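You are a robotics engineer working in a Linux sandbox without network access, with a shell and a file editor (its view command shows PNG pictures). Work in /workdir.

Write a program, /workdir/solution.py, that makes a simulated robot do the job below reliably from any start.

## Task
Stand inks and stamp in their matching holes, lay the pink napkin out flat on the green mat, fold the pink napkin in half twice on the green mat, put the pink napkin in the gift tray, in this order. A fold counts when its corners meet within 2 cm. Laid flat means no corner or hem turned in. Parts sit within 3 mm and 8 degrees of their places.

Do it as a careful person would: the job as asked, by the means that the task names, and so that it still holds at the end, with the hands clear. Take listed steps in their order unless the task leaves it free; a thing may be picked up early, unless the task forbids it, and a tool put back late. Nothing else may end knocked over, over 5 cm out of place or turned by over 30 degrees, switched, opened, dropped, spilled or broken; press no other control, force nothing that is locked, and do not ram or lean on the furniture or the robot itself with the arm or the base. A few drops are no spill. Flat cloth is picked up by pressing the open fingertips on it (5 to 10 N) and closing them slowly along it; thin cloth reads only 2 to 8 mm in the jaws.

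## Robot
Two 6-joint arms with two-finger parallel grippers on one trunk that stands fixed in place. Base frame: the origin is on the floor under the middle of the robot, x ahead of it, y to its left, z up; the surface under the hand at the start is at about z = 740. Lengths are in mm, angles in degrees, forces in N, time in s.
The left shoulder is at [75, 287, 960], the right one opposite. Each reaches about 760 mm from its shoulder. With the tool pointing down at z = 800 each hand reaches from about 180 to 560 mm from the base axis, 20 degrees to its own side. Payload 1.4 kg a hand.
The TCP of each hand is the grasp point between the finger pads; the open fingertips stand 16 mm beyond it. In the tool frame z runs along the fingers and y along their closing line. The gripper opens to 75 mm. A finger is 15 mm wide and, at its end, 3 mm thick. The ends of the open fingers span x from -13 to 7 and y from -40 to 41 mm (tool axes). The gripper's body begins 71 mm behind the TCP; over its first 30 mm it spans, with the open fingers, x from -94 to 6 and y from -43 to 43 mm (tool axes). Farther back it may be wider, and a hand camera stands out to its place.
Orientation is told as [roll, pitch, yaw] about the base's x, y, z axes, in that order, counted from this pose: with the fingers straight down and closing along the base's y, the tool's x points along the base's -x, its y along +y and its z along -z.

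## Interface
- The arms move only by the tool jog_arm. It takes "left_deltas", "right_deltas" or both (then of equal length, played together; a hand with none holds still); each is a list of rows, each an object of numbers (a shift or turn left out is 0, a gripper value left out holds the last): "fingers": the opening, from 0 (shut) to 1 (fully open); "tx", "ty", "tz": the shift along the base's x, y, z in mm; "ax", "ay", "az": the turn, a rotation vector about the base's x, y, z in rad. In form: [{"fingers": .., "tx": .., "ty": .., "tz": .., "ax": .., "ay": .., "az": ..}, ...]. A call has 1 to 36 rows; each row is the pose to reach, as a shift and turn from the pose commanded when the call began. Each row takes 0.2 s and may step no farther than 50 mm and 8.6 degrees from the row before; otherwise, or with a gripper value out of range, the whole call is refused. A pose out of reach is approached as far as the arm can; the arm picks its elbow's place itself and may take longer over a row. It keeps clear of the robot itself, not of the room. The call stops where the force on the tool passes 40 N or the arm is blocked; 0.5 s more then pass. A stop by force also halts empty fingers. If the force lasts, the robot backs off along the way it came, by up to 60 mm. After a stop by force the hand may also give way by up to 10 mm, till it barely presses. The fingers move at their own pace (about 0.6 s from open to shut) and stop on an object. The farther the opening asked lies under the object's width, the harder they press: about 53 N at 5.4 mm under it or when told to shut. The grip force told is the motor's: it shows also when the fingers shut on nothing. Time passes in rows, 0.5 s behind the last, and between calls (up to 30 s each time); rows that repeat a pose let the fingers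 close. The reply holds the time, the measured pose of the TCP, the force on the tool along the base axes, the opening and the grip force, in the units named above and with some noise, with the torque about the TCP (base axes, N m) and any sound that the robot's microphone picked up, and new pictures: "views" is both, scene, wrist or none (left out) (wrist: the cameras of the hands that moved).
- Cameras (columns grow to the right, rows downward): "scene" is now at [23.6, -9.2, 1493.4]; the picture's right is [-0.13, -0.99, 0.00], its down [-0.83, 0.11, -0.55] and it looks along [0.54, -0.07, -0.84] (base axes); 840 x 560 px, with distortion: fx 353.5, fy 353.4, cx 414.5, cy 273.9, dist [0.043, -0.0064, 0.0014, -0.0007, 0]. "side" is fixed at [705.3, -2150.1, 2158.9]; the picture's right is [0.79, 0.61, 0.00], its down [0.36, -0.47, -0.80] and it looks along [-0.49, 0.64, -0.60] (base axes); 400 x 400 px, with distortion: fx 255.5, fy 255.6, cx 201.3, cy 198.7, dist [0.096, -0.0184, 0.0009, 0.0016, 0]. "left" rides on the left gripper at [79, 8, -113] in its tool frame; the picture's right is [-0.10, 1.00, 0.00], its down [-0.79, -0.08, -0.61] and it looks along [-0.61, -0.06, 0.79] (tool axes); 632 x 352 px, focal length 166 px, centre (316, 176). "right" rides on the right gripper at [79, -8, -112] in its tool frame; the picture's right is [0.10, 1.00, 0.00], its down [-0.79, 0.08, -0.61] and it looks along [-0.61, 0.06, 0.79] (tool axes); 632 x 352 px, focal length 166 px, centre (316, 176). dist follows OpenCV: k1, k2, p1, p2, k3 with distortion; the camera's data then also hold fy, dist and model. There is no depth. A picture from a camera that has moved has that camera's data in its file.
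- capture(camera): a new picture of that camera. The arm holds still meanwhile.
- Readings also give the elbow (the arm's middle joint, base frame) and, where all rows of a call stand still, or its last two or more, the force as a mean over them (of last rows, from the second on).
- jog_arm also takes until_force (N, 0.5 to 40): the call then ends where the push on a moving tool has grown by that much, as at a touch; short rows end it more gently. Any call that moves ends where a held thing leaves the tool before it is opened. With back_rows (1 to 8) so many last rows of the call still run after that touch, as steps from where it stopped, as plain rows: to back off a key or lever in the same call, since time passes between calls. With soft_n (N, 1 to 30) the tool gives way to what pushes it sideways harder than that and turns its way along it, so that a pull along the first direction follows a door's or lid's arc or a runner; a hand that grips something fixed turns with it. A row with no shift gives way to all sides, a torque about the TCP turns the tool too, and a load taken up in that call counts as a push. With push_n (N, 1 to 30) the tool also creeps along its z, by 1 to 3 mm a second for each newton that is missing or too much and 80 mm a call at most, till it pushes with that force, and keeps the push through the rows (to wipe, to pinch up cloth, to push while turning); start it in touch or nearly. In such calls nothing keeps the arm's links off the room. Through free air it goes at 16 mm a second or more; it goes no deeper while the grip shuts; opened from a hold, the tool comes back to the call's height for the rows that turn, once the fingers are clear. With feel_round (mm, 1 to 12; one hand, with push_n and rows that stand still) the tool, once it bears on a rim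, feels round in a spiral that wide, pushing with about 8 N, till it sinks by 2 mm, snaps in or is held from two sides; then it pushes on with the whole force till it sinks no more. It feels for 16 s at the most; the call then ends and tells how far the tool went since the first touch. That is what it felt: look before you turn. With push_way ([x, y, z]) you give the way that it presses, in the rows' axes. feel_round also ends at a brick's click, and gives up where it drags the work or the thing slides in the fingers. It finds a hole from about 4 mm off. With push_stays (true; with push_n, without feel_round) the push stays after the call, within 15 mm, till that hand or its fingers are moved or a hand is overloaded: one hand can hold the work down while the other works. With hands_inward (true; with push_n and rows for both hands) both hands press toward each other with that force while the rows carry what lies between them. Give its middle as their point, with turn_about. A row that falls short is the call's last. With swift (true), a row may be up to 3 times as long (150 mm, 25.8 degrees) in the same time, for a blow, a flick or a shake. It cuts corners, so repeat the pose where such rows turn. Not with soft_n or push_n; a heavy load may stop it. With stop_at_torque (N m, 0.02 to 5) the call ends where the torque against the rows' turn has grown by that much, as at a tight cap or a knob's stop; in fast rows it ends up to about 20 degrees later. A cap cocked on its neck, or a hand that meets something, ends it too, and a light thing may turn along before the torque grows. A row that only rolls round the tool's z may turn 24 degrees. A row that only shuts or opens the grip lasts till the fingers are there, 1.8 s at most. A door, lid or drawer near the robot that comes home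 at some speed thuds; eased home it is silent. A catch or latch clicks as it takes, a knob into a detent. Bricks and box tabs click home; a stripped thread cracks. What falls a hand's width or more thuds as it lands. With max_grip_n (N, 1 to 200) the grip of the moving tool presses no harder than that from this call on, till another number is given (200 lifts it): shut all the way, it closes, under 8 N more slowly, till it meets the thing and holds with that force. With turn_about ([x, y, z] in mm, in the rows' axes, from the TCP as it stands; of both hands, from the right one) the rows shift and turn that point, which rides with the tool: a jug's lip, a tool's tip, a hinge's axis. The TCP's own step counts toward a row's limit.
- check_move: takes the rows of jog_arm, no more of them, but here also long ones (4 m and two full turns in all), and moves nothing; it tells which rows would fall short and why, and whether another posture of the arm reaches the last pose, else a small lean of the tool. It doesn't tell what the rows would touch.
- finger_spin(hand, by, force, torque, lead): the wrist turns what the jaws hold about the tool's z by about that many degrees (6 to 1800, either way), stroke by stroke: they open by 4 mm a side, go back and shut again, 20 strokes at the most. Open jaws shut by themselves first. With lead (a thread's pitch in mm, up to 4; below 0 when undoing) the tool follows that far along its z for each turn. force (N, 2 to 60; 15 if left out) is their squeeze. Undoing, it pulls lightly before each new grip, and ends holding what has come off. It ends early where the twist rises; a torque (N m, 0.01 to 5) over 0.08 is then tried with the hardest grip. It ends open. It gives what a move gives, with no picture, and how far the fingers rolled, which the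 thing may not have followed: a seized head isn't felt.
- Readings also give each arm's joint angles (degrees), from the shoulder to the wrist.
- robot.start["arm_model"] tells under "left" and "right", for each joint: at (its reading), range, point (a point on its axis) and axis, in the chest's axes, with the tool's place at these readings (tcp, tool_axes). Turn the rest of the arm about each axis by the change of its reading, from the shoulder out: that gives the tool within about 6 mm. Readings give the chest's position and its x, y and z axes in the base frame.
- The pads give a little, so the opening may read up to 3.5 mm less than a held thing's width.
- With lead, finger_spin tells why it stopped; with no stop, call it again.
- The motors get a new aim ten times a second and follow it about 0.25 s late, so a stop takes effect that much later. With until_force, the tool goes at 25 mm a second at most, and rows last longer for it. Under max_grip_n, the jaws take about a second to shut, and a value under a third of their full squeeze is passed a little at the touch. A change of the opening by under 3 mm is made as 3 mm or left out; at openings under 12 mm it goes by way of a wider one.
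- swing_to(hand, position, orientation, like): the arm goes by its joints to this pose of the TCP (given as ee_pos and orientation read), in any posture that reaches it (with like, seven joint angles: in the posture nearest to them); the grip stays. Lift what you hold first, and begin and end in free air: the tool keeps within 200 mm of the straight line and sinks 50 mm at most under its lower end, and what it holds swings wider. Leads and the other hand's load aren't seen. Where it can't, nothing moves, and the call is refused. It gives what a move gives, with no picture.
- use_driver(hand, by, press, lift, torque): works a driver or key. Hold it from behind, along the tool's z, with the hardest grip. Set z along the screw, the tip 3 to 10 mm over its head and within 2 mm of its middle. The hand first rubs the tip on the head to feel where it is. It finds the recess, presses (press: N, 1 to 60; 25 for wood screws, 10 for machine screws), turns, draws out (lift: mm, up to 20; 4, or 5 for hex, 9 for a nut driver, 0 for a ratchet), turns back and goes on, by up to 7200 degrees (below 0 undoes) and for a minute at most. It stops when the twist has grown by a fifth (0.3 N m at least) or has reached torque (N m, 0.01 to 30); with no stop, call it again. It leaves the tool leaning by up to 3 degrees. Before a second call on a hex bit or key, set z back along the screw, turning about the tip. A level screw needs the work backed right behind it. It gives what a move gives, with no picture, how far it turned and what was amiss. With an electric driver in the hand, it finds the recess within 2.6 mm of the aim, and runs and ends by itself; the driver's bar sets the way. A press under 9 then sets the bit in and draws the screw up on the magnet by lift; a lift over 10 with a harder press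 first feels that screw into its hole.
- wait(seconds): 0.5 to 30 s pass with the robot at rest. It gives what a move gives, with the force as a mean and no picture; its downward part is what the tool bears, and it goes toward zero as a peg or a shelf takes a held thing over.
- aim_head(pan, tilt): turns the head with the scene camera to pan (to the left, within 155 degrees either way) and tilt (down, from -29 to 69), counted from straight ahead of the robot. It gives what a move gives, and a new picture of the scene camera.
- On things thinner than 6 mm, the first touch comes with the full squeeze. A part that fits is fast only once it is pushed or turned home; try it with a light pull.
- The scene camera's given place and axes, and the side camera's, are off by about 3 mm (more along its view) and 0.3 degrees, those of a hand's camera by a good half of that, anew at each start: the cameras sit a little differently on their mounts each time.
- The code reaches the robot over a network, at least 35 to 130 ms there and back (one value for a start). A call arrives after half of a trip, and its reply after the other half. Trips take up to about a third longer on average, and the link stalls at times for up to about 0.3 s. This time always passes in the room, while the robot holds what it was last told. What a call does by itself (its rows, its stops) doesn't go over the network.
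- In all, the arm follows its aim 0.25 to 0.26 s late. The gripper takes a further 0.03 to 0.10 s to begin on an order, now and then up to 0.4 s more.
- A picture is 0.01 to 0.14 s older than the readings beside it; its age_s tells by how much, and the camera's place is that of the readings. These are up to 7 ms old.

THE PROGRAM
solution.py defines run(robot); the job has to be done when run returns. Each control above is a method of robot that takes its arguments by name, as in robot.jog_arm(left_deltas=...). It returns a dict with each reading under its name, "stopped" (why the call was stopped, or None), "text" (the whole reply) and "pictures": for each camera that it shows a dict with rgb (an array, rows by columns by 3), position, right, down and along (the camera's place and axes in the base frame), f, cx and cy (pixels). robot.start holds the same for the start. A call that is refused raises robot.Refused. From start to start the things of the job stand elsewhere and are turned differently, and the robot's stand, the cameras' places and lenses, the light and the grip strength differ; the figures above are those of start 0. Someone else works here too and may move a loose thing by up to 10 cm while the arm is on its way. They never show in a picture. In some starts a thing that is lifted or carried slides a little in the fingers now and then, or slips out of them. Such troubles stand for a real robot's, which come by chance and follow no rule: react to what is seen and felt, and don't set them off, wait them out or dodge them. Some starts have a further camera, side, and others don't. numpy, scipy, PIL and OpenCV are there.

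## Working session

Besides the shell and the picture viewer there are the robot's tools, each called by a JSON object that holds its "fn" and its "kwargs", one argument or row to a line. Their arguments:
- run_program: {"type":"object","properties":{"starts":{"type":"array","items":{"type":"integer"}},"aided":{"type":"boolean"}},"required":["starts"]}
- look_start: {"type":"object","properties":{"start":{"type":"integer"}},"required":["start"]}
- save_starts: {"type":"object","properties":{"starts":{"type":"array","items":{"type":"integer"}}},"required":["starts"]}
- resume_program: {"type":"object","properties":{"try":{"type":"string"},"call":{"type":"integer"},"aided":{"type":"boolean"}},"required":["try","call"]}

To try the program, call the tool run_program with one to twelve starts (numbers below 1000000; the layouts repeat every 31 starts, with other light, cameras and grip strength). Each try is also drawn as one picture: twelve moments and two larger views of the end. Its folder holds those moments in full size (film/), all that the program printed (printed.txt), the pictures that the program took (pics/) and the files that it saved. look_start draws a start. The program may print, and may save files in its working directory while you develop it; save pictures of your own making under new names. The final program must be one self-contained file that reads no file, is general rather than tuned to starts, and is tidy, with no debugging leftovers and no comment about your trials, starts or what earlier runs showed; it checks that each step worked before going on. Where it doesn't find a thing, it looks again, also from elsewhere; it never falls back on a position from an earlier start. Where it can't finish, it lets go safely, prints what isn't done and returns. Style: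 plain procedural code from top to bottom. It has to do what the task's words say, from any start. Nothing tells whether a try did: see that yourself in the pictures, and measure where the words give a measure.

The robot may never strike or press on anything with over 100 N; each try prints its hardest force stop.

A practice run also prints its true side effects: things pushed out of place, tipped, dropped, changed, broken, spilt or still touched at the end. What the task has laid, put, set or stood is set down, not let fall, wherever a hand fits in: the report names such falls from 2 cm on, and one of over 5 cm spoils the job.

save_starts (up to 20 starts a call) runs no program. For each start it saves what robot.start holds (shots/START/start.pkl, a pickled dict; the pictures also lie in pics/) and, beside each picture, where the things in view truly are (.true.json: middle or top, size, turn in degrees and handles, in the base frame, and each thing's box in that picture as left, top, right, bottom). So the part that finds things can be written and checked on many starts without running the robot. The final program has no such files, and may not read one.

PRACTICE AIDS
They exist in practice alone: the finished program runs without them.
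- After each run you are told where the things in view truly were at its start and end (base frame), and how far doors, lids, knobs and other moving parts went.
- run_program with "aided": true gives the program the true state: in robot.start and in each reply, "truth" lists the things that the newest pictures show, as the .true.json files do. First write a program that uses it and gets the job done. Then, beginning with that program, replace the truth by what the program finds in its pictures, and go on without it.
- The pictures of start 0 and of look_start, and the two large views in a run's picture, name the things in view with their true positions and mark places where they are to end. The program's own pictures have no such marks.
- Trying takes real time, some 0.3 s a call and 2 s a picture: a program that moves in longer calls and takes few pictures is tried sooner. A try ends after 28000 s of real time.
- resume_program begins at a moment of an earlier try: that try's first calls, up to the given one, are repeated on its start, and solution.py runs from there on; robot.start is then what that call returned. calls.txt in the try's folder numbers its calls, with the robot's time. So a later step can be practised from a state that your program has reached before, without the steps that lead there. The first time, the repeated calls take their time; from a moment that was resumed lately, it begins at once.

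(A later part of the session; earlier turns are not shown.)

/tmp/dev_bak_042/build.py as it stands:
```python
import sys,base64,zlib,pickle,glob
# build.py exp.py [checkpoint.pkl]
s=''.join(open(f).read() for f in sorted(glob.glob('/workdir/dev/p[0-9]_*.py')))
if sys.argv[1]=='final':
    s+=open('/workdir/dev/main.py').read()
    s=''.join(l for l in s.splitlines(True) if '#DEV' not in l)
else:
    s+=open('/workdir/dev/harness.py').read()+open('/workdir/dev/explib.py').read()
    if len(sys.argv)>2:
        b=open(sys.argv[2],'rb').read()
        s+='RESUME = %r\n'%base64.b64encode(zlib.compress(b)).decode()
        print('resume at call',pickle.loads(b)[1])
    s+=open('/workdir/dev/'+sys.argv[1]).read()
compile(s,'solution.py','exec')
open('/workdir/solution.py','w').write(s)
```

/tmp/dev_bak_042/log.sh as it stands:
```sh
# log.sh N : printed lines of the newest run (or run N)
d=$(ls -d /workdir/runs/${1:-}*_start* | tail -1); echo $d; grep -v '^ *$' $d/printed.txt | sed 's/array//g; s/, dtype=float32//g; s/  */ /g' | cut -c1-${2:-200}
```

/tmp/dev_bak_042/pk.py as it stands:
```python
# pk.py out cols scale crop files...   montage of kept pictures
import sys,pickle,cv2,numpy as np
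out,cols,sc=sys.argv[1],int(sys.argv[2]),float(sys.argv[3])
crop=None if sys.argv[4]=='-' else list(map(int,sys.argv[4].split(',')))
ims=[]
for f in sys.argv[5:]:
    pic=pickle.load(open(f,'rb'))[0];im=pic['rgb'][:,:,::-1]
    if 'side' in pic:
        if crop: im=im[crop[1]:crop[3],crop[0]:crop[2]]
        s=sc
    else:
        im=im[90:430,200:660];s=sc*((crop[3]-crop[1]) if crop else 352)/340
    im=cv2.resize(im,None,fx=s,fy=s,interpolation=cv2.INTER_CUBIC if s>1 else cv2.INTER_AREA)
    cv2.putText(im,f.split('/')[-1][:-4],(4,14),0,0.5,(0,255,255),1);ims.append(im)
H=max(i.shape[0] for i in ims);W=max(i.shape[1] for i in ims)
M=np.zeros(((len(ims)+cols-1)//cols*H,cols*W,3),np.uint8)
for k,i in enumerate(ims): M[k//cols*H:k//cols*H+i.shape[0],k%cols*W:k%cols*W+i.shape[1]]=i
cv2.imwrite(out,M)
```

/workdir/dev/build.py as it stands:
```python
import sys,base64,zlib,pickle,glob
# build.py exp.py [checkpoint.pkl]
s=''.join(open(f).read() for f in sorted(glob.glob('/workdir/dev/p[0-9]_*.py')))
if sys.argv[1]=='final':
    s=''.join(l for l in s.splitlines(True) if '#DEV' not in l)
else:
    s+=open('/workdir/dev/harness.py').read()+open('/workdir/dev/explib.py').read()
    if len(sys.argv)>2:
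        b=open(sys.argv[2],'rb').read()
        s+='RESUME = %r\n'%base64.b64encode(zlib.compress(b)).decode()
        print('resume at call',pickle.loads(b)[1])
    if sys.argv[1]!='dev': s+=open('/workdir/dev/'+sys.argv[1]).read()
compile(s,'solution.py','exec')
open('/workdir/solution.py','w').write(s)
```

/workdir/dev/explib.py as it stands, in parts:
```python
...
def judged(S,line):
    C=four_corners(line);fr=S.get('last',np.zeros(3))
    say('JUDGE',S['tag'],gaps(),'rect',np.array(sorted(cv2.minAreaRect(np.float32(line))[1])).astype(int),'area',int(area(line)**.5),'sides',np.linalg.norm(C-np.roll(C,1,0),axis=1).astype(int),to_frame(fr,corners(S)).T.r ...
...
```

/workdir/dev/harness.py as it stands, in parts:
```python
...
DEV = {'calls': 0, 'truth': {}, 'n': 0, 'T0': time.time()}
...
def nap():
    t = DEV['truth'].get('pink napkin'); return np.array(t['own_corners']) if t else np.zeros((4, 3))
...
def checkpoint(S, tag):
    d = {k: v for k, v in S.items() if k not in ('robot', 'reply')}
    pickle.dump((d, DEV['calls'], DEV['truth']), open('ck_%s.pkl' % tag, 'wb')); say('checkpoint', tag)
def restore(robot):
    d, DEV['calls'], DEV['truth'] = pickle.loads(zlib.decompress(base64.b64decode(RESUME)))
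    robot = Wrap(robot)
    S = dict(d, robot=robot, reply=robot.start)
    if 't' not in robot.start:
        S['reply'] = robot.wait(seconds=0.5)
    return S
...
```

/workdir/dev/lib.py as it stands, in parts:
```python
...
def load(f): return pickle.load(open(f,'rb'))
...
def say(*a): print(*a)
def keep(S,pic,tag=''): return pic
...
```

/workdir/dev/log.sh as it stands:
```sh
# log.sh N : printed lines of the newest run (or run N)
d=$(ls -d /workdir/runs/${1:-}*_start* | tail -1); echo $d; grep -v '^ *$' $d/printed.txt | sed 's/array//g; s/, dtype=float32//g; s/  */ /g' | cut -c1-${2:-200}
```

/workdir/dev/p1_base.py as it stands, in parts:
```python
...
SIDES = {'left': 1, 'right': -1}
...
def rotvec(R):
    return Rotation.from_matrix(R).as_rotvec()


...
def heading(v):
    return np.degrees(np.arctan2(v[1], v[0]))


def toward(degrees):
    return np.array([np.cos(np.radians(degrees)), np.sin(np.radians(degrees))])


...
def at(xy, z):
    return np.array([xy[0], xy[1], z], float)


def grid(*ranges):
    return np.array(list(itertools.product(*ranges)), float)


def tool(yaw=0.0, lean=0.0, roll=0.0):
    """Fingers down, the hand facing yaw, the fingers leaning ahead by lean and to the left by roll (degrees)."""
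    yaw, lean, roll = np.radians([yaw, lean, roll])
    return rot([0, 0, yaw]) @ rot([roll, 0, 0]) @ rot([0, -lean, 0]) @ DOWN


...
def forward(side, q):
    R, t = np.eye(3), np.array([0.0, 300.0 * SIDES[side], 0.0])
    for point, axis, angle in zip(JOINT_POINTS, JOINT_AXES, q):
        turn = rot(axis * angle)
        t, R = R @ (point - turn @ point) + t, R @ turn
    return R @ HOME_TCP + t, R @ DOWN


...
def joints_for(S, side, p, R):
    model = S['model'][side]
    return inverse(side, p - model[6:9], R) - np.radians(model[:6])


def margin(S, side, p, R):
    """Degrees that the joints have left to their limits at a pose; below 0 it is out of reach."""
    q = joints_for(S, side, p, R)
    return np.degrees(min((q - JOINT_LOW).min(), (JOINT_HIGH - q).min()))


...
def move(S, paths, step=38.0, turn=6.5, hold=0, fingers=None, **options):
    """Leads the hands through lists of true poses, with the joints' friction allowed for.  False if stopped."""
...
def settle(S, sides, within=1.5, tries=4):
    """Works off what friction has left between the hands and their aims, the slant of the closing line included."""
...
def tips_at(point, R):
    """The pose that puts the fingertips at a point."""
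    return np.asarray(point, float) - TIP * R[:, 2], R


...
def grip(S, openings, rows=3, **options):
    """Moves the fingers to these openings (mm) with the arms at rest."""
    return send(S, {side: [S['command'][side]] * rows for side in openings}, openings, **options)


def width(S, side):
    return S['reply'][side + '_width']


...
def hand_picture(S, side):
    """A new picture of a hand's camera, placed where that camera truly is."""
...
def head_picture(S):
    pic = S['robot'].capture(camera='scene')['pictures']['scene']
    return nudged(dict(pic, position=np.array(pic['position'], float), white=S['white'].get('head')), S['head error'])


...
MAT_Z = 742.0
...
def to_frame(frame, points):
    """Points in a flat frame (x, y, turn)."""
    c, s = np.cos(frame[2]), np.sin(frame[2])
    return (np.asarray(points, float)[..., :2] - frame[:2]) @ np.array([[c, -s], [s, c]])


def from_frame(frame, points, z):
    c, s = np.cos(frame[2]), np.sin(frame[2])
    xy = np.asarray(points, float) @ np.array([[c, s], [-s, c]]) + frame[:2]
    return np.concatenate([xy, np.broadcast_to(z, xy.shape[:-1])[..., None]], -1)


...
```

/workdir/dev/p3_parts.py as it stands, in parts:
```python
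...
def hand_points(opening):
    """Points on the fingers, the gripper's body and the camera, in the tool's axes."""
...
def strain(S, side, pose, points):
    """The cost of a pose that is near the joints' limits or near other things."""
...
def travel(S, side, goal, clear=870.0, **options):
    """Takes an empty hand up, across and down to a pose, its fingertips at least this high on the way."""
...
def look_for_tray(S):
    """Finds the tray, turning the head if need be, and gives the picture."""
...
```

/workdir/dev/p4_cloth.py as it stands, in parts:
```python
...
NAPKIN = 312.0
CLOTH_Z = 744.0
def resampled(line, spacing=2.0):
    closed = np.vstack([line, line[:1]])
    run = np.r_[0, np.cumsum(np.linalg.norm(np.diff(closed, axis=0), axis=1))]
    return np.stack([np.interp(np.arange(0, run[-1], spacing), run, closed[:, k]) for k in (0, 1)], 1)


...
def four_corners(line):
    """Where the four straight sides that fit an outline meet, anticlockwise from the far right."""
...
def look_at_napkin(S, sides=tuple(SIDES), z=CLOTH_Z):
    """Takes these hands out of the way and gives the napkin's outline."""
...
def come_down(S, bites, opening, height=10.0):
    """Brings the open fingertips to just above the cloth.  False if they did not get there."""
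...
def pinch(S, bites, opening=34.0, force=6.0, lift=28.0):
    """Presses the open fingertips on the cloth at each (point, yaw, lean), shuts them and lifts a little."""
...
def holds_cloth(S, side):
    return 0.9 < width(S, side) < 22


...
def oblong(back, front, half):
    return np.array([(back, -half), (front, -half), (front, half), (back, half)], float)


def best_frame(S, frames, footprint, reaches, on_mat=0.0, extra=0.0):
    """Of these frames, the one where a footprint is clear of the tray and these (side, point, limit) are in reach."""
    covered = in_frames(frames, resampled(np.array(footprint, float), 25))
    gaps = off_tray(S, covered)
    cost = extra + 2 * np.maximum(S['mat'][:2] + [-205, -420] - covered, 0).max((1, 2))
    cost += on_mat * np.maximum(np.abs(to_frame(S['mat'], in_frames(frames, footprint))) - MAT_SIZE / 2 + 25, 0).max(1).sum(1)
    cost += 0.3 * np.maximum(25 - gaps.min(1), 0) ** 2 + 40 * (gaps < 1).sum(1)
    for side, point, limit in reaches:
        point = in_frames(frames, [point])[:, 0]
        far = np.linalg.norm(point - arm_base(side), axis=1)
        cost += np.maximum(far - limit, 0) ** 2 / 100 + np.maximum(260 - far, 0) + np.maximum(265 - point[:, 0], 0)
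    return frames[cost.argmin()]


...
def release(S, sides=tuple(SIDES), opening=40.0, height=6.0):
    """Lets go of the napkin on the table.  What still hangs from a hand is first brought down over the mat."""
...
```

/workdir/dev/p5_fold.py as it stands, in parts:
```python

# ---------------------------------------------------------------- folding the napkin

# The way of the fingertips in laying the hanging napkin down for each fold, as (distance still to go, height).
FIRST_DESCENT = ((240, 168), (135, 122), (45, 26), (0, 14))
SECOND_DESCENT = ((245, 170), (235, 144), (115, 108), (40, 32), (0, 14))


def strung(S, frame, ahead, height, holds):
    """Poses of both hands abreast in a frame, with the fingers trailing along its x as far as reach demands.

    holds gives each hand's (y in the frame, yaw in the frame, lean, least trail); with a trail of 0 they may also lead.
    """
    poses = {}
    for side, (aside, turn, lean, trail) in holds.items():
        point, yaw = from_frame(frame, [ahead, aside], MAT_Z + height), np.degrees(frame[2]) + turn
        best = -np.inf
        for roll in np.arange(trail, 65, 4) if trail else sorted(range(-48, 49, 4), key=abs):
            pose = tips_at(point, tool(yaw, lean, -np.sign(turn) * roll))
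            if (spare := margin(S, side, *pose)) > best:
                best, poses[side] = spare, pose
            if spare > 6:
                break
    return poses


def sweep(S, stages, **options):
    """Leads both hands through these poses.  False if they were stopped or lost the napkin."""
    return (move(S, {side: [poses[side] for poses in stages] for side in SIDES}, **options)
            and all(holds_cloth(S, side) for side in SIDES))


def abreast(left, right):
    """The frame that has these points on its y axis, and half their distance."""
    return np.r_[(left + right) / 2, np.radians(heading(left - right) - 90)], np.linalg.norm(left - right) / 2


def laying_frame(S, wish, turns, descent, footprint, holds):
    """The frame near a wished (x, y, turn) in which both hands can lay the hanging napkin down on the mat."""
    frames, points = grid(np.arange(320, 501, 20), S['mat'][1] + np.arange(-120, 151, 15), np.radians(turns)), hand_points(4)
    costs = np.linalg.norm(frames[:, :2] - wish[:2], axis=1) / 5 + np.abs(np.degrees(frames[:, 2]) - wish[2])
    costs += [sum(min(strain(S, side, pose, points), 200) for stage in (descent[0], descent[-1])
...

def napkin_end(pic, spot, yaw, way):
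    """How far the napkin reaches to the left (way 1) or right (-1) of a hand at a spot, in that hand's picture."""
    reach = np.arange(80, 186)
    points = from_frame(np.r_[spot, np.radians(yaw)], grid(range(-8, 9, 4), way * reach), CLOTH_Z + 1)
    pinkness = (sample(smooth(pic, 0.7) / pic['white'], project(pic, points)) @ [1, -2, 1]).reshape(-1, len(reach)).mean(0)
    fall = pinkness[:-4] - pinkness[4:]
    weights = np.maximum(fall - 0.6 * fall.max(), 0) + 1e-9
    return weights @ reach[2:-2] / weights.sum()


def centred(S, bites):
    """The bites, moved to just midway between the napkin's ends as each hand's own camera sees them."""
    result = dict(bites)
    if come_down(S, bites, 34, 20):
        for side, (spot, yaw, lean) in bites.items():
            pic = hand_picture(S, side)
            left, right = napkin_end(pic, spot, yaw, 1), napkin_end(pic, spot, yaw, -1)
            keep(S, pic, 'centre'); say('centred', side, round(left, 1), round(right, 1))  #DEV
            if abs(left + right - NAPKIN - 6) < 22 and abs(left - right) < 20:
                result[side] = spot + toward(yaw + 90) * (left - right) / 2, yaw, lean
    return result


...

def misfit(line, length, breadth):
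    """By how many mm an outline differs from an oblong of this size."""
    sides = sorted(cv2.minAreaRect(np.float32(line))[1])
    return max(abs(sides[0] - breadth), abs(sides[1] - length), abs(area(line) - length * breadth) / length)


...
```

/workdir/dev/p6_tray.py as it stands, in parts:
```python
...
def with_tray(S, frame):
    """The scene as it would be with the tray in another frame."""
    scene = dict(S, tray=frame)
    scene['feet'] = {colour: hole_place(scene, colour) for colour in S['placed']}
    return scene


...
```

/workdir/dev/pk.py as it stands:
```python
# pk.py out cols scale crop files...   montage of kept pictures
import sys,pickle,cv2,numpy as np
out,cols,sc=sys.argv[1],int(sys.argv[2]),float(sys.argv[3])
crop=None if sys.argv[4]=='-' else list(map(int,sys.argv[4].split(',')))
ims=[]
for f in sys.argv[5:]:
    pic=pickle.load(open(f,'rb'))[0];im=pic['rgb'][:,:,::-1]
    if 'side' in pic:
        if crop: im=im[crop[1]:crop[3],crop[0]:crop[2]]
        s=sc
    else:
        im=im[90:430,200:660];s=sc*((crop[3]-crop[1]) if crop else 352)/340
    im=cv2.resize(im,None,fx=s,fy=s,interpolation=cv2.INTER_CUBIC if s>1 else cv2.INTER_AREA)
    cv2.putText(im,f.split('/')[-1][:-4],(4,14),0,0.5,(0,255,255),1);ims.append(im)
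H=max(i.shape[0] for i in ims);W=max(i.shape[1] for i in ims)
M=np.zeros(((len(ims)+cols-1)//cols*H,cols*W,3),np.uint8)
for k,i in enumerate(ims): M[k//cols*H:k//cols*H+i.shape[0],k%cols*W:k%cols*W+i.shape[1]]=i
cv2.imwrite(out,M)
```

```bash
cd /workdir; python3 - <<'E'
old=open('dev/old_p5e.py').read()
tail=old[old.index('def misfit'):]
ends=old[old.index('def napkin_end'):old.index('def centred')]
new='''

# ---------------------------------------------------------------- folding the napkin

# The way of the fingertips in laying the hanging napkin down for each fold, as (distance still to go, height, trail).
FIRST_DESCENT = ((215, 162, 0), (135, 122, 20), (45, 26, 40), (0, 14, 40))
SECOND_DESCENT = ((215, 150, 20), (120, 104, 36), (45, 26, 48), (0, 14, 48))
SHUT_HAND = hand_points(10)


def carrying(S, side, frame, hold, ahead, height, trail):
    """The best (cost, pose) for a hand in a frame, with its fingers trailing along x by about trail degrees.

    hold is the hand's (y in the frame, yaw in the frame, lean).
    """
    aside, turn, lean = hold
    point, yaw, best = from_frame(frame, [ahead, aside], MAT_Z + height), np.degrees(frame[2]) + turn, (np.inf, None)
    for roll in sorted(range(-48, 49, 4), key=lambda roll: abs(roll - trail)):
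        if abs(roll - trail) / 5 < best[0]:
            pose = tips_at(point, tool(yaw, lean, -np.sign(turn) * roll))
            cost = min(strain(S, side, pose, SHUT_HAND), 300 - margin(S, side, *pose)) + abs(roll - trail) / 5
            best = min(best, (cost, pose), key=lambda entry: entry[0])
    return best


def abreast(first, second):
    """The frame that has these points on its y axis, the first one to the left, and half their distance."""
    return np.r_[(first + second) / 2, np.radians(heading(first - second) - 90)], np.linalg.norm(first - second) / 2


def plan_fold(S, start, holds, opening, frames, costs, descent):
    """The cheapest (cost, frame, holds) for pinching in the start frame and laying down in one of these frames.

    Each hand's lean is chosen, from that in holds upward.
    """
    leans, points = {}, hand_points(opening)
    for side, (aside, turn, least) in holds.items():
        spot, options = from_frame(start, [0, aside], 0), np.arange(least, 41, 3)
        efforts = np.full((len(options), len(frames)), 1000.0)
        for row, lean in zip(efforts, options):
            R = tool(np.degrees(start[2]) + turn, lean)
            effort = (lean - least) / 3 + max(strain(S, side, tips_at(at(spot, MAT_Z + z), R), points) for z in (-6, 50))
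            if effort < 60:
                row[:] = [effort + sum(carrying(S, side, frame, (aside, turn, lean), *stage)[0] for stage in descent[::3])
                          for frame in frames]
        leans[side], costs = options[efforts.argmin(0)], costs + efforts.min(0)
    best = costs.argmin()
    return costs[best], frames[best], {side: (*hold[:2], leans[side][best]) for side, hold in holds.items()}


def likeliest(S, frames, footprint, extra, count=24):
    """Those of these frames, and their costs, in which a footprint lies best on the mat and clear of the tray."""
    costs = frame_costs(S, frames, footprint, [], 1.0, extra)
    return frames[np.argsort(costs)[:count]], np.sort(costs)[:count]


def plan_first_fold(S, line):
    """The (cost, frame, holds, start frame) for lifting the flat napkin by its near and far edge, and laying it leftward."""
    corners = four_corners(line)
    start, half = abreast((corners[0] + corners[1]) / 2, (corners[2] + corners[3]) / 2)
    frames = grid(S['mat'][0] + np.array([-40, 0, 40]), S['mat'][1] + np.arange(-50, 191, 20), [-np.pi / 2])
    frames, costs = likeliest(S, frames, oblong(8, 116, 126), np.abs(frames[:, 1] - 60) / 15, 39)
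    plans = [plan_fold(S, start, {side: (way * sign * (half - 20), 90, 1) for side, sign in SIDES.items()}, 44, frames, costs, FIRST_DESCENT)
             for way in (-1, 1)]
    return *min(plans, key=lambda plan: plan[0]), start


def plan_second_fold(S, line):
    """The same for lifting the doubled napkin by its left and right edge, and laying it toward the robot."""
    corners = four_corners(line)
    start, half = abreast((corners[1] + corners[2]) / 2, (corners[0] + corners[3]) / 2)
    frames = grid(np.arange(340, 461, 20), S['mat'][1] + np.arange(-120, 121, 20), np.radians([-20, -10, 0]))
    frames, costs = likeliest(S, frames, oblong(-30, 130, 78), np.abs(frames - [380, -30, -0.35]) @ [0.1, 0.1, 15], 40)
    holds = {side: (sign * (half - 20), -90 * sign, 22) for side, sign in SIDES.items()}
    return *plan_fold(S, start, holds, 70, frames, costs, SECOND_DESCENT), start


'''+ends+'''def centred(S, bites, opening):
    """The bites, moved to just midway between the napkin's ends as each hand's own camera sees them."""
    result = dict(bites)
    if come_down(S, bites, opening, 20):
        for side, (spot, yaw, lean) in bites.items():
            pic = hand_picture(S, side)
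            left, right = napkin_end(pic, spot, yaw, 1), napkin_end(pic, spot, yaw, -1)
            keep(S, pic, 'centre'); say('centred', side, round(left, 1), round(right, 1))  #DEV
            if abs(left + right - NAPKIN - 6) < 22 and abs(left - right) < 20:
                result[side] = spot + toward(yaw + 90) * (left - right) / 2, yaw, lean
    return result


def fold(S, plan, opening, force, descent, widen):
    """Pinches the napkin at both ends of its middle line, lifts it so that it hangs doubled, and lays it down."""
    _, frame, holds, start = plan
    bites = {side: (from_frame(start, [0, aside], 0)[:2], np.degrees(start[2]) + turn, lean) for side, (aside, turn, lean) in holds.items()}
    def log(t, f): say(t, to_frame(f, corners(S)).T.round().astype(int).tolist(), (nap()[:, 2] - 742).astype(int), [width(S, side) for side in SIDES])  #DEV
    say('fold', round(plan[0]), start * [1, 1, 57.3], frame * [1, 1, 57.3], {s: np.round(h).tolist() for s, h in holds.items()}); log('before', start); S['last'] = frame  #DEV
    if not pinch(S, centred(S, bites, opening), opening, force):
        return
    log('pinched', start)  #DEV
    holds = {side: (aside + np.sign(aside) * widen, turn, lean) for side, (aside, turn, lean) in holds.items()}

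    def sweep(stages, **options):
        paths = {side: [carrying(S, side, where, hold, *stage)[1] for where, stage in stages] for side, hold in holds.items()}
        return move(S, paths, **options) and all(holds_cloth(S, side) for side in SIDES)

    ahead, height, trail = descent[0]
    top = np.r_[from_frame(frame, [ahead, 0], 0)[:2], frame[2]]
    way = [(start + (top - start) * share, (0, height + 8 * (1 - share), trail * share)) for share in np.linspace(0, 1, 5)]
    if not (sweep([(start, (0, height / 2, 0)), way[0]], step=24) and sweep(way[1:], step=26, turn=5, hold=3)):
        return
    settle(S, SIDES, 4, 1)
    log('hanging', frame); keep(S, head_picture(S), 'hang')  #DEV
    if sweep([(frame, np.add(a, np.subtract(b, a) * share)) for a, b in zip(descent, descent[1:]) for share in (0.5, 1)], step=26, hold=2):
        log('laid', frame)  #DEV
        grip(S, dict.fromkeys(SIDES, 22))
        sweep([(frame, (-opening / 2 - 4, 16, descent[-1][2]))], step=10)


'''+tail
open('dev/p5_fold.py','w').write(new)
s=open('dev/p4_cloth.py').read()
s=s.replace('''def best_frame(S, frames, footprint, reaches, on_mat=0.0, extra=0.0):
    """Of these frames, the one where a footprint is clear of the tray and these (side, point, limit) are in reach."""''','''def frame_costs(S, frames, footprint, reaches, on_mat=0.0, extra=0.0):
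    """For each frame, how badly a footprint keeps clear of the tray and these (side, point, limit) are in reach."""''')
s=s.replace('''    return frames[cost.argmin()]
''','''    return cost


def best_frame(S, frames, *wishes):
    return frames[frame_costs(S, frames, *wishes).argmin()]
''')
open('dev/p4_cloth.py','w').write(s)
E
cat > dev/t27.py <<'E'
exec(open('/workdir/dev/lib.py').read())
S0=load('/workdir/runs/045_start2/ck_twice.pkl')[0]
def box(fr,a,b,h): return resampled(from_frame(fr,oblong(a,b,h),0)[:,:2])
for mx,my in [(375,-100),(375,50),(425,-100),(425,0),(425,100),(475,-100),(475,0),(475,50),(525,-100),(525,-50),(525,0),(525,50),(525,100)]:
    S=dict(S0,mat=np.array([mx,my,0.]),model={s:np.zeros(15) for s in SIDES})
    S=with_tray(S,np.array([mx,max(my+160,90)+25+140,0.]));t=time.time()
    r=[]
    for dx,dy in ((-28,-40),(-28,0),(28,-40),(28,0)):
        r.append((plan_first_fold(S,box(np.array([mx+dx,my+dy,0]),-158,158,158)),dx,dy))
    (c,fr,h,st),dx,dy=min(r,key=lambda a:a[0][0])
    print((mx,my),[round(a[0][0]) for a in r],fr[:2],{s:(int(v[0]),int(v[2])) for s,v in h.items()},[[int(carrying(S,s,fr,h[s],*g)[0]) for g in FIRST_DESCENT] for s in SIDES],end=' | ')
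    c,fr,h,st=plan_second_fold(S,box(fr,-18,140,158));print(round(c),fr*[1,1,57.3],[int(v[2]) for v in h.values()],[[int(carrying(S,s,fr,h[s],*g)[0]) for g in SECOND_DESCENT] for s in SIDES],round(time.time()-t))
E
python3 dev/t27.py
```

```text
(375, -100) [26, 26, 26, 27] [335.  50.] {'left': (-138, 1), 'right': (138, 7)} [[1, 0, 2, 4], [0, 3, 8, 10]] | 6 [380.   0. -20.] [22, 22] [[1, 0, 1, 0], [0, 0, 0, 0]] 6
(375, 50) [23, 22, 24, 23] [335.  60.] {'left': (138, 4), 'right': (-138, 1)} [[9, 1, 0, 0], [0, 0, 3, 4]] | 4 [380. -10. -20.] [22, 22] [[2, 0, 0, 0], [0, 0, 0, 0]] 8
(425, -100) [29, 29, 27, 23] [425.  30.] {'left': (-138, 1), 'right': (138, 22)} [[3, 0, 0, 0], [0, 2, 8, 10]] | 10 [380. -20. -20.] [22, 22] [[2, 0, 3, 1], [0, 0, 0, 0]] 9
(425, 0) [27, 27, 22, 22] [385.  70.] {'left': (138, 34), 'right': (-138, 1)} [[4, 0, 0, 0], [0, 0, 4, 4]] | 1001 [380. -40. -20.] [22, 22] [[2, 0, 0, 0], [0, 0, 0, 0]] 9
(425, 100) [26, 26, 21, 21] [385.  70.] {'left': (138, 22), 'right': (-138, 1)} [[7, 0, 0, 0], [0, 0, 4, 4]] | 8 [380.  40. -20.] [22, 22] [[0, 0, 0, 0], [0, 0, 0, 0]] 9
(475, -100) [25, 25, 31, 26] [435.  30.] {'left': (-138, 1), 'right': (138, 22)} [[4, 0, 0, 0], [0, 3, 9, 11]] | 10 [380.   0. -20.] [22, 22] [[1, 0, 1, 0], [0, 0, 0, 0]] 13
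(475, 0) [24, 24, 25, 1004] [435.  70.] {'left': (-138, 1), 'right': (138, 28)} [[2, 0, 0, 0], [0, 2, 9, 11]] | 1001 [380. -40. -20.] [22, 22] [[2, 0, 0, 0], [0, 0, 0, 0]] 13
(475, 50) [25, 24, 1004, 26] [435.  60.] {'left': (138, 25), 'right': (-138, 1)} [[9, 1, 0, 0], [0, 0, 4, 5]] | 4 [380. -10. -20.] [22, 22] [[2, 0, 0, 0], [0, 0, 0, 0]] 13
(525, -100) [32, 31, 35, 1008] [485.  30.] {'left': (-138, 4), 'right': (138, 34)} [[4, 0, 0, 0], [0, 2, 9, 11]] | 14 [420. -20. -20.] [22, 22] [[4, 0, 2, 0], [0, 0, 0, 0]] 8
(525, -50) [29, 30, 1007, 1007] [485.  60.] {'left': (-138, 1), 'right': (138, 31)} [[4, 0, 0, 0], [0, 5, 12, 13]] | 13 [400. -30.   0.] [22, 22] [[0, 0, 0, 0], [0, 0, 0, 0]] 9
(525, 0) [30, 1006, 1006, 1006] [485.  50.] {'left': (-138, 1), 'right': (138, 37)} [[4, 0, 0, 0], [0, 1, 8, 11]] | 9 [420. -40. -20.] [22, 22] [[4, 0, 0, 0], [0, 0, 0, 0]] 8
(525, 50) [31, 30, 1005, 1005] [485.  60.] {'left': (138, 40), 'right': (-138, 1)} [[9, 0, 0, 0], [0, 0, 4, 6]] | 8 [400. -30.   0.] [22, 22] [[0, 0, 0, 0], [0, 0, 0, 0]] 8
(525, 100) [30, 31, 1006, 1006] [485.  70.] {'left': (138, 37), 'right': (-138, 1)} [[9, 1, 0, 0], [0, 1, 5, 6]] | 12 [400.   0.   0.] [22, 22] [[0, 0, 0, 0], [0, 0, 0, 0]] 8
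```

```bash
cd /workdir; ls runs/024_start2/ck*; cat > dev/exp49.py <<'E'
def run(robot):
    S=restore(robot)
    try:
        look_for_tray(S);say('tray',S['tray'],S['placed'],S['feet'])
        S['tag']='flat';line=look_at_napkin(S)
        fold(S,plan_first_fold(S,line),44,7,FIRST_DESCENT,6)
        release(S,opening=26,height=14);S['tag']='fold1';line=look_at_napkin(S,z=CLOTH_Z+2);judged(S,line);checkpoint(S,'once')
        fold(S,plan_second_fold(S,line),70,10,SECOND_DESCENT,2)
        release(S,opening=26,height=14);S['tag']='fold2';line=look_at_napkin(S,z=CLOTH_Z+2);judged(S,line);checkpoint(S,'twice')
    except Exception: print(traceback.format_exc())
    print(' \n'*1100)
E
python3 dev/build.py exp49.py runs/024_start2/ck_flat0.pkl; python3 dev/mock.py runs/024_start2/ck_flat0.pkl $(ls runs/055_start2/p*head* | head -1) 2>&1 | grep -v '^ *$' | cut -c1-220; ls runs/055_start2/p*head*
```

```text
runs/024_start2/ck_flat0.pkl
runs/024_start2/ck_flat1.pkl
runs/024_start2/ck_flat2.pkl
runs/024_start2/ck_once0.pkl
runs/024_start2/ck_once1.pkl
runs/024_start2/ck_once2.pkl
runs/024_start2/ck_parts.pkl
runs/024_start2/ck_ready.pkl
runs/024_start2/ck_twice0.pkl
runs/024_start2/ck_twice1.pkl
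resume at call 380
[381 0s r0] tray [376.1 220.7   3.8] ['blue', 'red', 'yellow', 'green', 'brown'] {'blue': array([377.7, 353.9, 745. ]), 'red': array([346.2, 330.7, 745. ]), 'yellow': array([314.6, 307.5, 745. ]), 'green': array([283.1, 
[382 0s r0] flat open 0.98 top 749.0 [[584, 23, 743], [274, 24, 747], [266, -281, 748], [581, -290, 749]] 
[382 0s r2] fold 24 [ 429.8 -132.2  -90.5] [424.8  30.5 -90. ] {'left': [-136.0, 90.0, 1.0], 'right': [136.0, 90.0, 19.0]}
[382 0s r2] before [[-157, -155, 150, 156], [153, -157, -163, 152]] [1 5 6 7] [75, 75]
[390 13s r2] centred left 132.5 132.5
[391 14s r2] centred right 132.5 132.5
[408 42s r2] pinch [('l', [294, -131, 0, 1]), ('r', [566, -133, 0, 19])] [[[-4, 23], [-38, -18]], [[-1, 7], [-11, -4]], [[1, 0], [-34, -7]], [[-2, -1], [-22, -7]]] [1.5, 1.5]
[408 42s r2] pinched [[-157, -155, 150, 156], [153, -157, -163, 152]] [1 5 6 7] [1.5, 1.5]
[411 47s r2] hanging [[7, 6, 311, 320], [159, -151, -159, 156]] [1 5 6 7] [1.5, 1.5]
[413 50s r2] laid [[7, 6, 311, 320], [159, -151, -159, 156]] [1 5 6 7] [1.5, 1.5]
[420 61s r2] fold1 open 0.98 top 749.0 [[584, 23, 743], [274, 24, 747], [266, -281, 748], [581, -290, 749]] 
[420 61s r2] JUDGE fold1 [310 315 305 313 439 439] rect [315 316] area 311 sides [312 317 309 306] [[7, 6, 311, 320], [159, -151, -159, 156]] [1 5 6 7]
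[420 61s r2] checkpoint once
[420 61s r3] fold 17 [ 428.6 -131.8   -0.3] [420.  -59.5 -20. ] {'left': [136.0, -90.0, 22.0], 'right': [-136.0, 90.0, 22.0]}
[420 61s r3] before [[154, -156, -162, 153], [156, 156, -149, -157]] [1 5 6 7] [26.0, 26.0]
[428 76s r3] centred left 132.5 132.5
[429 77s r3] centred right 132.5 132.5
[446 106s r3] pinch [('l', [429, 4, -90, 22]), ('r', [428, -268, 90, 22])] [[[-36, -36], [-11, 27]], [[-12, -11], [-4, 9]], [[-4, -4], [-1, 3]], [[1, -2], [2, 1]]] [1.5, 1.5]
[446 106s r3] pinched [[154, -156, -162, 153], [156, 156, -149, -157]] [1 5 6 7] [1.5, 1.5]
[449 113s r3] hanging [[126, -166, -69, 230], [134, 29, -260, -161]] [1 5 6 7] [1.5, 1.5]
[451 117s r4] laid [[126, -166, -69, 230], [134, 29, -260, -161]] [1 5 6 7] [1.5, 1.5]
[458 129s r4] fold2 open 0.98 top 749.0 [[584, 23, 743], [274, 24, 747], [266, -281, 748], [581, -290, 749]] 
[458 129s r4] JUDGE fold2 [310 315 305 313 439 439] rect [315 316] area 311 sides [312 317 309 306] [[126, -166, -69, 230], [134, 29, -260, -161]] [1 5 6 7]
[458 129s r4] checkpoint twice
runs/055_start2/p381_head_pull.pkl
runs/055_start2/p400_head_pull.pkl
runs/055_start2/p419_head_after.pkl
```

{"fn": "resume_program", "kwargs": {
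  "try": "024_start2",
  "call": 380,
  "aided": true
}}

```text
start 2: the program ran to its end; ended at 687 s after 47 calls; force stops 0; side effects: none; picture: runs/072_start2/film.png
truly, at the start (base frame, mm): gift tray middle [388.0, 220.0, 754.0], turned -149.0 degrees; blue ink bottle middle [219.0, -226.0, 769.0], turned 35.0 degrees; red ink bottle middle [311.0, -356.0, 769.0], turned 108.0 degrees; yellow ink bottle middle [404.0, -383.0, 769.0], turned -34.0 degrees; green ink bottle middle [259.0, -396.0, 769.0], turned 0.0 degrees; snowflake stamp middle [424.0, -454.0, 767.0], turned 18.0 degrees; pink napkin middle [561.0, -326.0, 756.0], its own corners [[530.0, -233.0, 744.0], [513.0, -313.0, 741.0], [552.0, -492.0, 741.0], [644.0, -270.0, 741.0]], 32% lying open; green mat top [425.0, -100.0, 742.0], turned -90.0 degrees; gift tray top [405.0, 194.0, 746.0], turned -149.0 degrees
truly, at the end (base frame, mm): gift tray middle [356.0, 237.0, 754.0], turned -148.0 degrees; blue ink bottle middle [368.0, 370.0, 773.0], turned -177.0 degrees; red ink bottle middle [335.0, 349.0, 773.0], turned -112.0 degrees; yellow ink bottle middle [302.0, 328.0, 773.0], turned 110.0 degrees; green ink bottle middle [269.0, 307.0, 773.0], turned 151.0 degrees; snowflake stamp middle [234.0, 286.0, 771.0], turned 178.0 degrees; pink napkin middle [467.0, -85.0, 744.0], its own corners [[589.0, 37.0, 744.0], [592.0, 36.0, 743.0], [484.0, -255.0, 744.0], [481.0, -254.0, 751.0]], 50% lying open; green mat top [425.0, -100.0, 742.0], turned -90.0 degrees; gift tray top [372.0, 211.0, 746.0], turned -148.0 degrees; green album page middle [347.0, -615.0, 755.0], turned -87.0 degrees
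 687s r810] fold2 open 0.5 top 751.0 [[589, 37, 744], [592, 36, 743], [484, -255, 744], [481, -254, 751]] 
[427 687s r811] JUDGE fold2 [  3   7 310 310 310 310] rect [159 318] area 220 sides [156 312 150 318] [[125, 129, 127, 124], [149, 149, -161, -161]] [2 1 2 9]
[427 687s r811] checkpoint twice
```

```bash
cd /workdir; sh dev/log.sh 072 240
```

```text
/workdir/runs/072_start2
[381 603s r690] tray [375.4 220.7 3.8] ['blue', 'red', 'yellow', 'green', 'brown'] {'blue': ([377. , 353.9, 745. ]), 'red': ([345.5, 330.7, 745. ]), 'yellow': ([313.9, 307.5, 745. ]), 'green': ([282.4, 284.3, 745. ]), 'brown': ([249.3, 259.
[382 603s r692] flat open 0.98 top 749.0 [[584, 23, 743], [274, 24, 747], [266, -281, 748], [581, -290, 749]] 
[382 603s r694] fold 24 [ 429.8 -132.1 -90.5] [424.8 30.5 -90. ] {'left': [-136.0, 90.0, 1.0], 'right': [136.0, 90.0, 19.0]}
[382 603s r694] before [[-157, -155, 150, 156], [153, -157, -163, 152]] [1 5 6 7] [24.0, 24.2]
NOTE 384 ['right hand out of reach, approached as far as the arm can: row 8 (row 8: the arm would meet the other arm; short by 14.0 mm and 1.0 degrees)']
NOTE 386 ['right hand out of reach, approached as far as the arm can: row 1 (row 1: the arm would meet the other arm; short by 29.0 mm and 3.0 degrees)']
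NOTE 388 ['left hand out of reach, approached as far as the arm can: row 1 (row 1: the arm would meet the other arm; short by 14.0 mm and 0.0 degrees)']
[392 619s r705] fold1 open 0.98 top 749.0 [[584, 23, 743], [274, 24, 747], [266, -281, 748], [581, -290, 749]] 
[392 619s r705] JUDGE fold1 [310 315 305 313 439 439] rect [315 317] area 311 sides [313 317 309 307] [[7, 6, 311, 320], [159, -151, -159, 156]] [1 5 6 7]
[392 619s r705] checkpoint once
[392 619s r706] fold 17 [ 428.6 -131.8 -0.2] [420. -59.5 -20. ] {'left': [136.0, -90.0, 22.0], 'right': [-136.0, 90.0, 22.0]}
[392 619s r706] before [[155, -155, -162, 153], [156, 156, -149, -157]] [1 5 6 7] [44.0, 44.0]
[400 636s r715] centred left 157.8 155.3
[401 636s r716] centred right 161.1 154.7
stopped: stopped in row 5 (right hand): the held thing left the tool; the commanded pose is now the measured one
stopped: stopped in row 8 (right hand): the held thing left the tool; the commanded pose is now the measured one
[415 664s r761] pinch [('l', [430, 4, -90, 22]), ('r', [425, -268, 90, 22])] [[[-3, -4], [0, 0]], [[-3, -2], [-2, 1]]] [2.2, 2.0]
[415 664s r761] pinched [[126, -122, -129, 118], [154, 157, -153, -158]] [1 5 4 7] [2.2, 2.0]
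[418 670s r778] hanging [[213, 211, 205, 233], [151, 150, -157, -156]] [25 16 18 26] [2.2, 2.0]
[420 675s r792] laid [[125, 129, 127, 124], [149, 149, -161, -161]] [2 1 2 8] [2.2, 2.0]
[427 687s r810] fold2 open 0.5 top 751.0 [[589, 37, 744], [592, 36, 743], [484, -255, 744], [481, -254, 751]] 
[427 687s r811] JUDGE fold2 [ 3 7 310 310 310 310] rect [159 318] area 220 sides [156 312 150 318] [[125, 129, 127, 124], [149, 149, -161, -161]] [2 1 2 9]
[427 687s r811] checkpoint twice
```

```bash
cd /workdir; cat >> dev/explib.py <<'E'
def ask(S,paths):
    rows={}
    for side,poses in paths.items():
        p0,R0=forward(side,S['command'][side]);rows[side+'_deltas']=[]
        for pose in poses:
            p,R=forward(side,joints_for(S,side,*pose))
            rows[side+'_deltas'].append(dict(zip(('tx','ty','tz','ax','ay','az'),map(float,np.r_[p-p0,rotvec(R@R0.T)]))))
    DEV['calls']+=1
    return S['robot'].r.check_move(**rows)['text']
E
cat > dev/exp49.py <<'E'
def run(robot):
    S=restore(robot)
    try:
        look_for_tray(S)
        for F,N,x,y in (('right','left',566,-130),('right','left',566,0),('left','right',566,60),('right','left',620,-60)):
            row=[]
            for lf in (16,25,34):
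                for ln in range(0,44,4):
                    t=ask(S,{F:[tips_at([x,y-200*(F=='right')+200*(F=='left'),900],tool(0,lf)),tips_at([x,y,830],tool(0,lf)),tips_at([x,y,740],tool(0,lf))],
                             N:[tips_at([x-272,y-100*(N=='right')+100*(N=='left'),900],tool(0,ln)),tips_at([x-272,y,830],tool(0,ln)),tips_at([x-272,y,740],tool(0,ln))]})
                    if 'other arm' not in t: break
                row.append((lf,ln,t[:110]))
            print(F,x,y,row)
        S['tag']='flat';line=look_at_napkin(S)
        c,frame,holds,start=plan_first_fold(S,line)
        for ln in range(0,30,3):
            holds['left']=holds['left'][:2]+(ln,)
            t=ask(S,{s:[carrying(S,s,w,h,*g)[1] for w,g in [(start,(0,150,0)),(start,(0,0,0))]+[(frame,g) for g in FIRST_DESCENT]] for s,h in holds.items()});print(ln,t)
            if 'other arm' not in t: break
        holds['left']=holds['left'][:2]+(ln+3,)
        fold(S,(c,frame,holds,start),44,7,FIRST_DESCENT,6)
        release(S,opening=26,height=14);S['tag']='fold1';line=look_at_napkin(S,z=CLOTH_Z+2);judged(S,line);checkpoint(S,'once')
        if misfit(line,316,158)<20:
            fold(S,plan_second_fold(S,line),70,10,SECOND_DESCENT,2)
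            release(S,opening=26,height=14);S['tag']='fold2';line=look_at_napkin(S,z=CLOTH_Z+2);judged(S,line);checkpoint(S,'twice')
    except Exception: print(traceback.format_exc())
    print(' \n'*1100)
E
python3 dev/build.py exp49.py runs/024_start2/ck_flat0.pkl
```

```text
resume at call 380
```

{"fn": "resume_program", "kwargs": {
  "try": "024_start2",
  "call": 380,
  "aided": true
}}

```text
start 2: the program ran to its end; ended at 622 s after 59 calls; force stops 0; side effects: none; picture: runs/073_start2/film.png
truly, at the start (base frame, mm): gift tray middle [388.0, 220.0, 754.0], turned -149.0 degrees; blue ink bottle middle [219.0, -226.0, 769.0], turned 35.0 degrees; red ink bottle middle [311.0, -356.0, 769.0], turned 108.0 degrees; yellow ink bottle middle [404.0, -383.0, 769.0], turned -34.0 degrees; green ink bottle middle [259.0, -396.0, 769.0], turned 0.0 degrees; snowflake stamp middle [424.0, -454.0, 767.0], turned 18.0 degrees; pink napkin middle [561.0, -326.0, 756.0], its own corners [[530.0, -233.0, 744.0], [513.0, -313.0, 741.0], [552.0, -492.0, 741.0], [644.0, -270.0, 741.0]], 32% lying open; green mat top [425.0, -100.0, 742.0], turned -90.0 degrees; gift tray top [405.0, 194.0, 746.0], turned -149.0 degrees
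truly, at the end (base frame, mm): gift tray middle [377.0, 218.0, 754.0], turned -144.0 degrees; blue ink bottle middle [380.0, 351.0, 773.0], turned -173.0 degrees; red ink bottle middle [348.0, 328.0, 773.0], turned -107.0 degrees; yellow ink bottle middle [317.0, 305.0, 773.0], turned 114.0 degrees; green ink bottle middle [285.0, 282.0, 773.0], turned 155.0 degrees; snowflake stamp middle [252.0, 258.0, 771.0], turned -178.0 degrees; pink napkin middle [429.0, -133.0, 743.0], its own corners [[584.0, 23.0, 743.0], [274.0, 24.0, 747.0], [266.0, -281.0, 748.0], [581.0, -290.0, 749.0]], 98% lying open; green mat top [425.0, -100.0, 742.0], turned -90.0 degrees; gift tray top [395.0, 193.0, 746.0], turned -144.0 degrees; green album page middle [347.0, -615.0, 755.0], turned -87.0 degrees
']
[439 622s r40] fold1 open 0.98 top 749.0 [[584, 23, 743], [274, 24, 747], [266, -281, 748], [581, -290, 749]] 
[439 622s r40] JUDGE fold1 [310 315 305 313 439 439] rect [315 317] area 311 sides [312 317 309 306] [[7, 6, 311, 320], [159, -151, -159, 156]] [1 5 6 7]
[439 622s r40] checkpoint once
```

```bash
cd /workdir; sh dev/log.sh 073 420
```

```text
/workdir/runs/073_start2
right 566 -130 [(16, 40, 'right hand would fall short: row 2 (row 2: the arm would meet the other arm; short by 12.0 mm and 0.0 degrees;'), (25, 0, 'every row is in reach'), (34, 0, 'every row is in reach')]
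right 566 0 [(16, 0, 'every row is in reach'), (25, 0, 'every row is in reach'), (34, 0, 'every row is in reach')]
left 566 60 [(16, 40, "right hand would fall short: row 3 (row 3: the arm would meet the robot's body; short by 81.0 mm and 0.0 degre"), (25, 0, 'every row is in reach'), (34, 0, 'every row is in reach')]
right 620 -60 [(16, 16, 'every row is in reach'), (25, 20, 'every row is in reach'), (34, 20, 'every row is in reach')]
[428 603s r21] flat open 0.98 top 749.0 [[584, 23, 743], [274, 24, 747], [266, -281, 748], [581, -290, 749]] 
0 every row is in reach
[429 603s r24] fold 24 [ 429.8 -132.1 -90.5] [424.8 30.5 -90. ] {'left': [-136.0, 90.0, 3.0], 'right': [136.0, 90.0, 19.0]}
[429 603s r24] before [[-157, -155, 150, 156], [153, -157, -163, 152]] [1 5 6 7] [24.0, 24.2]
NOTE 431 ['right hand out of reach, approached as far as the arm can: row 8 (row 8: the arm would meet the other arm; short by 21.0 mm and 2.0 degrees)']
NOTE 433 ['right hand out of reach, approached as far as the arm can: row 1 (row 1: the arm would meet the other arm; short by 30.0 mm and 3.0 degrees)']
NOTE 435 ['left hand out of reach, approached as far as the arm can: row 1 (row 1: the arm would meet the other arm; short by 11.0 mm and 0.0 degrees)']
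[439 622s r40] fold1 open 0.98 top 749.0 [[584, 23, 743], [274, 24, 747], [266, -281, 748], [581, -290, 749]] 
[439 622s r40] JUDGE fold1 [310 315 305 313 439 439] rect [315 317] area 311 sides [312 317 309 306] [[7, 6, 311, 320], [159, -151, -159, 156]] [1 5 6 7]
[439 622s r40] checkpoint once
```

```bash
cd /workdir; cat > dev/exp49.py <<'E'
def run(robot):
    S=restore(robot)
    try:
        look_for_tray(S)
        S['tag']='flat';line=look_at_napkin(S)
        c,frame,holds,start=plan_first_fold(S,line)
        holds={'right':holds['right'][:2]+(28,),'left':holds['left'][:2]+(10,)}
        travel(S,'right',tips_at([566,-133,812],tool(0,28)));travel(S,'left',tips_at([294,0,812],tool(0,10)));move(S,{'left':tips_at([294,-131,812],tool(0,10))})
        fold(S,(c,frame,holds,start),44,7,FIRST_DESCENT,6)
        release(S,opening=26,height=14);S['tag']='fold1';line=look_at_napkin(S,z=CLOTH_Z+2);judged(S,line);checkpoint(S,'once')
        if misfit(line,316,158)<20:
            fold(S,plan_second_fold(S,line),70,10,SECOND_DESCENT,2)
            release(S,opening=26,height=14);S['tag']='fold2';line=look_at_napkin(S,z=CLOTH_Z+2);judged(S,line);checkpoint(S,'twice')
    except Exception: print(traceback.format_exc())
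    print(' \n'*1100)
E
python3 dev/build.py exp49.py runs/024_start2/ck_flat0.pkl
```

```text
resume at call 380
```

{"fn": "resume_program", "kwargs": {
  "try": "024_start2",
  "call": 380,
  "aided": true
}}

```text
start 2: the program ran to its end; ended at 651 s after 29 calls; force stops 0; side effects: none; picture: runs/074_start2/film.png
truly, at the start (base frame, mm): gift tray middle [388.0, 220.0, 754.0], turned -149.0 degrees; blue ink bottle middle [219.0, -226.0, 769.0], turned 35.0 degrees; red ink bottle middle [311.0, -356.0, 769.0], turned 108.0 degrees; yellow ink bottle middle [404.0, -383.0, 769.0], turned -34.0 degrees; green ink bottle middle [259.0, -396.0, 769.0], turned 0.0 degrees; snowflake stamp middle [424.0, -454.0, 767.0], turned 18.0 degrees; pink napkin middle [561.0, -326.0, 756.0], its own corners [[530.0, -233.0, 744.0], [513.0, -313.0, 741.0], [552.0, -492.0, 741.0], [644.0, -270.0, 741.0]], 32% lying open; green mat top [425.0, -100.0, 742.0], turned -90.0 degrees; gift tray top [405.0, 194.0, 746.0], turned -149.0 degrees
truly, at the end (base frame, mm): gift tray middle [377.0, 218.0, 754.0], turned -144.0 degrees; blue ink bottle middle [380.0, 351.0, 773.0], turned -173.0 degrees; red ink bottle middle [348.0, 328.0, 773.0], turned -107.0 degrees; yellow ink bottle middle [317.0, 305.0, 773.0], turned 114.0 degrees; green ink bottle middle [285.0, 282.0, 773.0], turned 155.0 degrees; snowflake stamp middle [252.0, 258.0, 771.0], turned -178.0 degrees; pink napkin middle [377.0, -189.0, 754.0], its own corners [[394.0, -309.0, 743.0], [386.0, -52.0, 743.0], [347.0, -31.0, 743.0], [357.0, -309.0, 742.0]], 25% lying open; green mat top [425.0, -100.0, 742.0], turned -90.0 degrees; gift tray top [395.0, 193.0, 746.0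], turned -144.0 degrees

[409 651s r87] fold1 open 0.25 top 793.0 [[394, -309, 743], [386, -52, 743], [347, -31, 743], [357, -309, 742]] 
[409 651s r87] JUDGE fold1 [257 278  44  37 281 258] rect [108 288] area 157 sides [105 257  84 259] [[339, 82, 61, 339], [-31, -39, -78, -68]] [1 1 1 0]
[409 651s r87] checkpoint once
```

```bash
cd /workdir; sh dev/log.sh 074 260; python3 dev/pk.py /tmp/a.png 3 1.0 - runs/074_start2/p*head*
```

```text
/workdir/runs/074_start2
[382 603s r3] flat open 0.98 top 749.0 [[584, 23, 743], [274, 24, 747], [266, -281, 748], [581, -290, 749]] 
[385 613s r11] fold 24 [ 429.8 -132.1 -90.4] [424.8 30.5 -90. ] {'right': [136.0, 90.0, 28.0], 'left': [-136.0, 90.0, 10.0]}
[385 613s r11] before [[-157, -155, 150, 156], [153, -157, -163, 152]] [1 5 6 7] [24.0, 24.2]
[391 619s r16] centred right 162.1 156.4
[392 620s r16] centred left 156.5 159.0
[400 637s r50] pinch [('r', [566, -130, 0, 28]), ('l', [294, -132, 0, 10])] [[[-3, 0], [2, 0]]] [1.5, 2.6]
[400 637s r50] pinched [[-140, -135, 123, 135], [153, -158, -166, 147]] [1 5 3 7] [2.6, 1.5]
NOTE 401 ['left hand out of reach, approached as far as the arm can: row 4 (row 4: the arm would meet the other arm; short by 12.0 mm and 1.0 degrees)']
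refused: it found no way there; nothing moved
[409 651s r87] fold1 open 0.25 top 793.0 [[394, -309, 743], [386, -52, 743], [347, -31, 743], [357, -309, 742]] 
[409 651s r87] JUDGE fold1 [257 278 44 37 281 258] rect [108 288] area 157 sides [105 257 84 259] [[339, 82, 61, 339], [-31, -39, -78, -68]] [1 1 1 0]
[409 651s r87] checkpoint once
```

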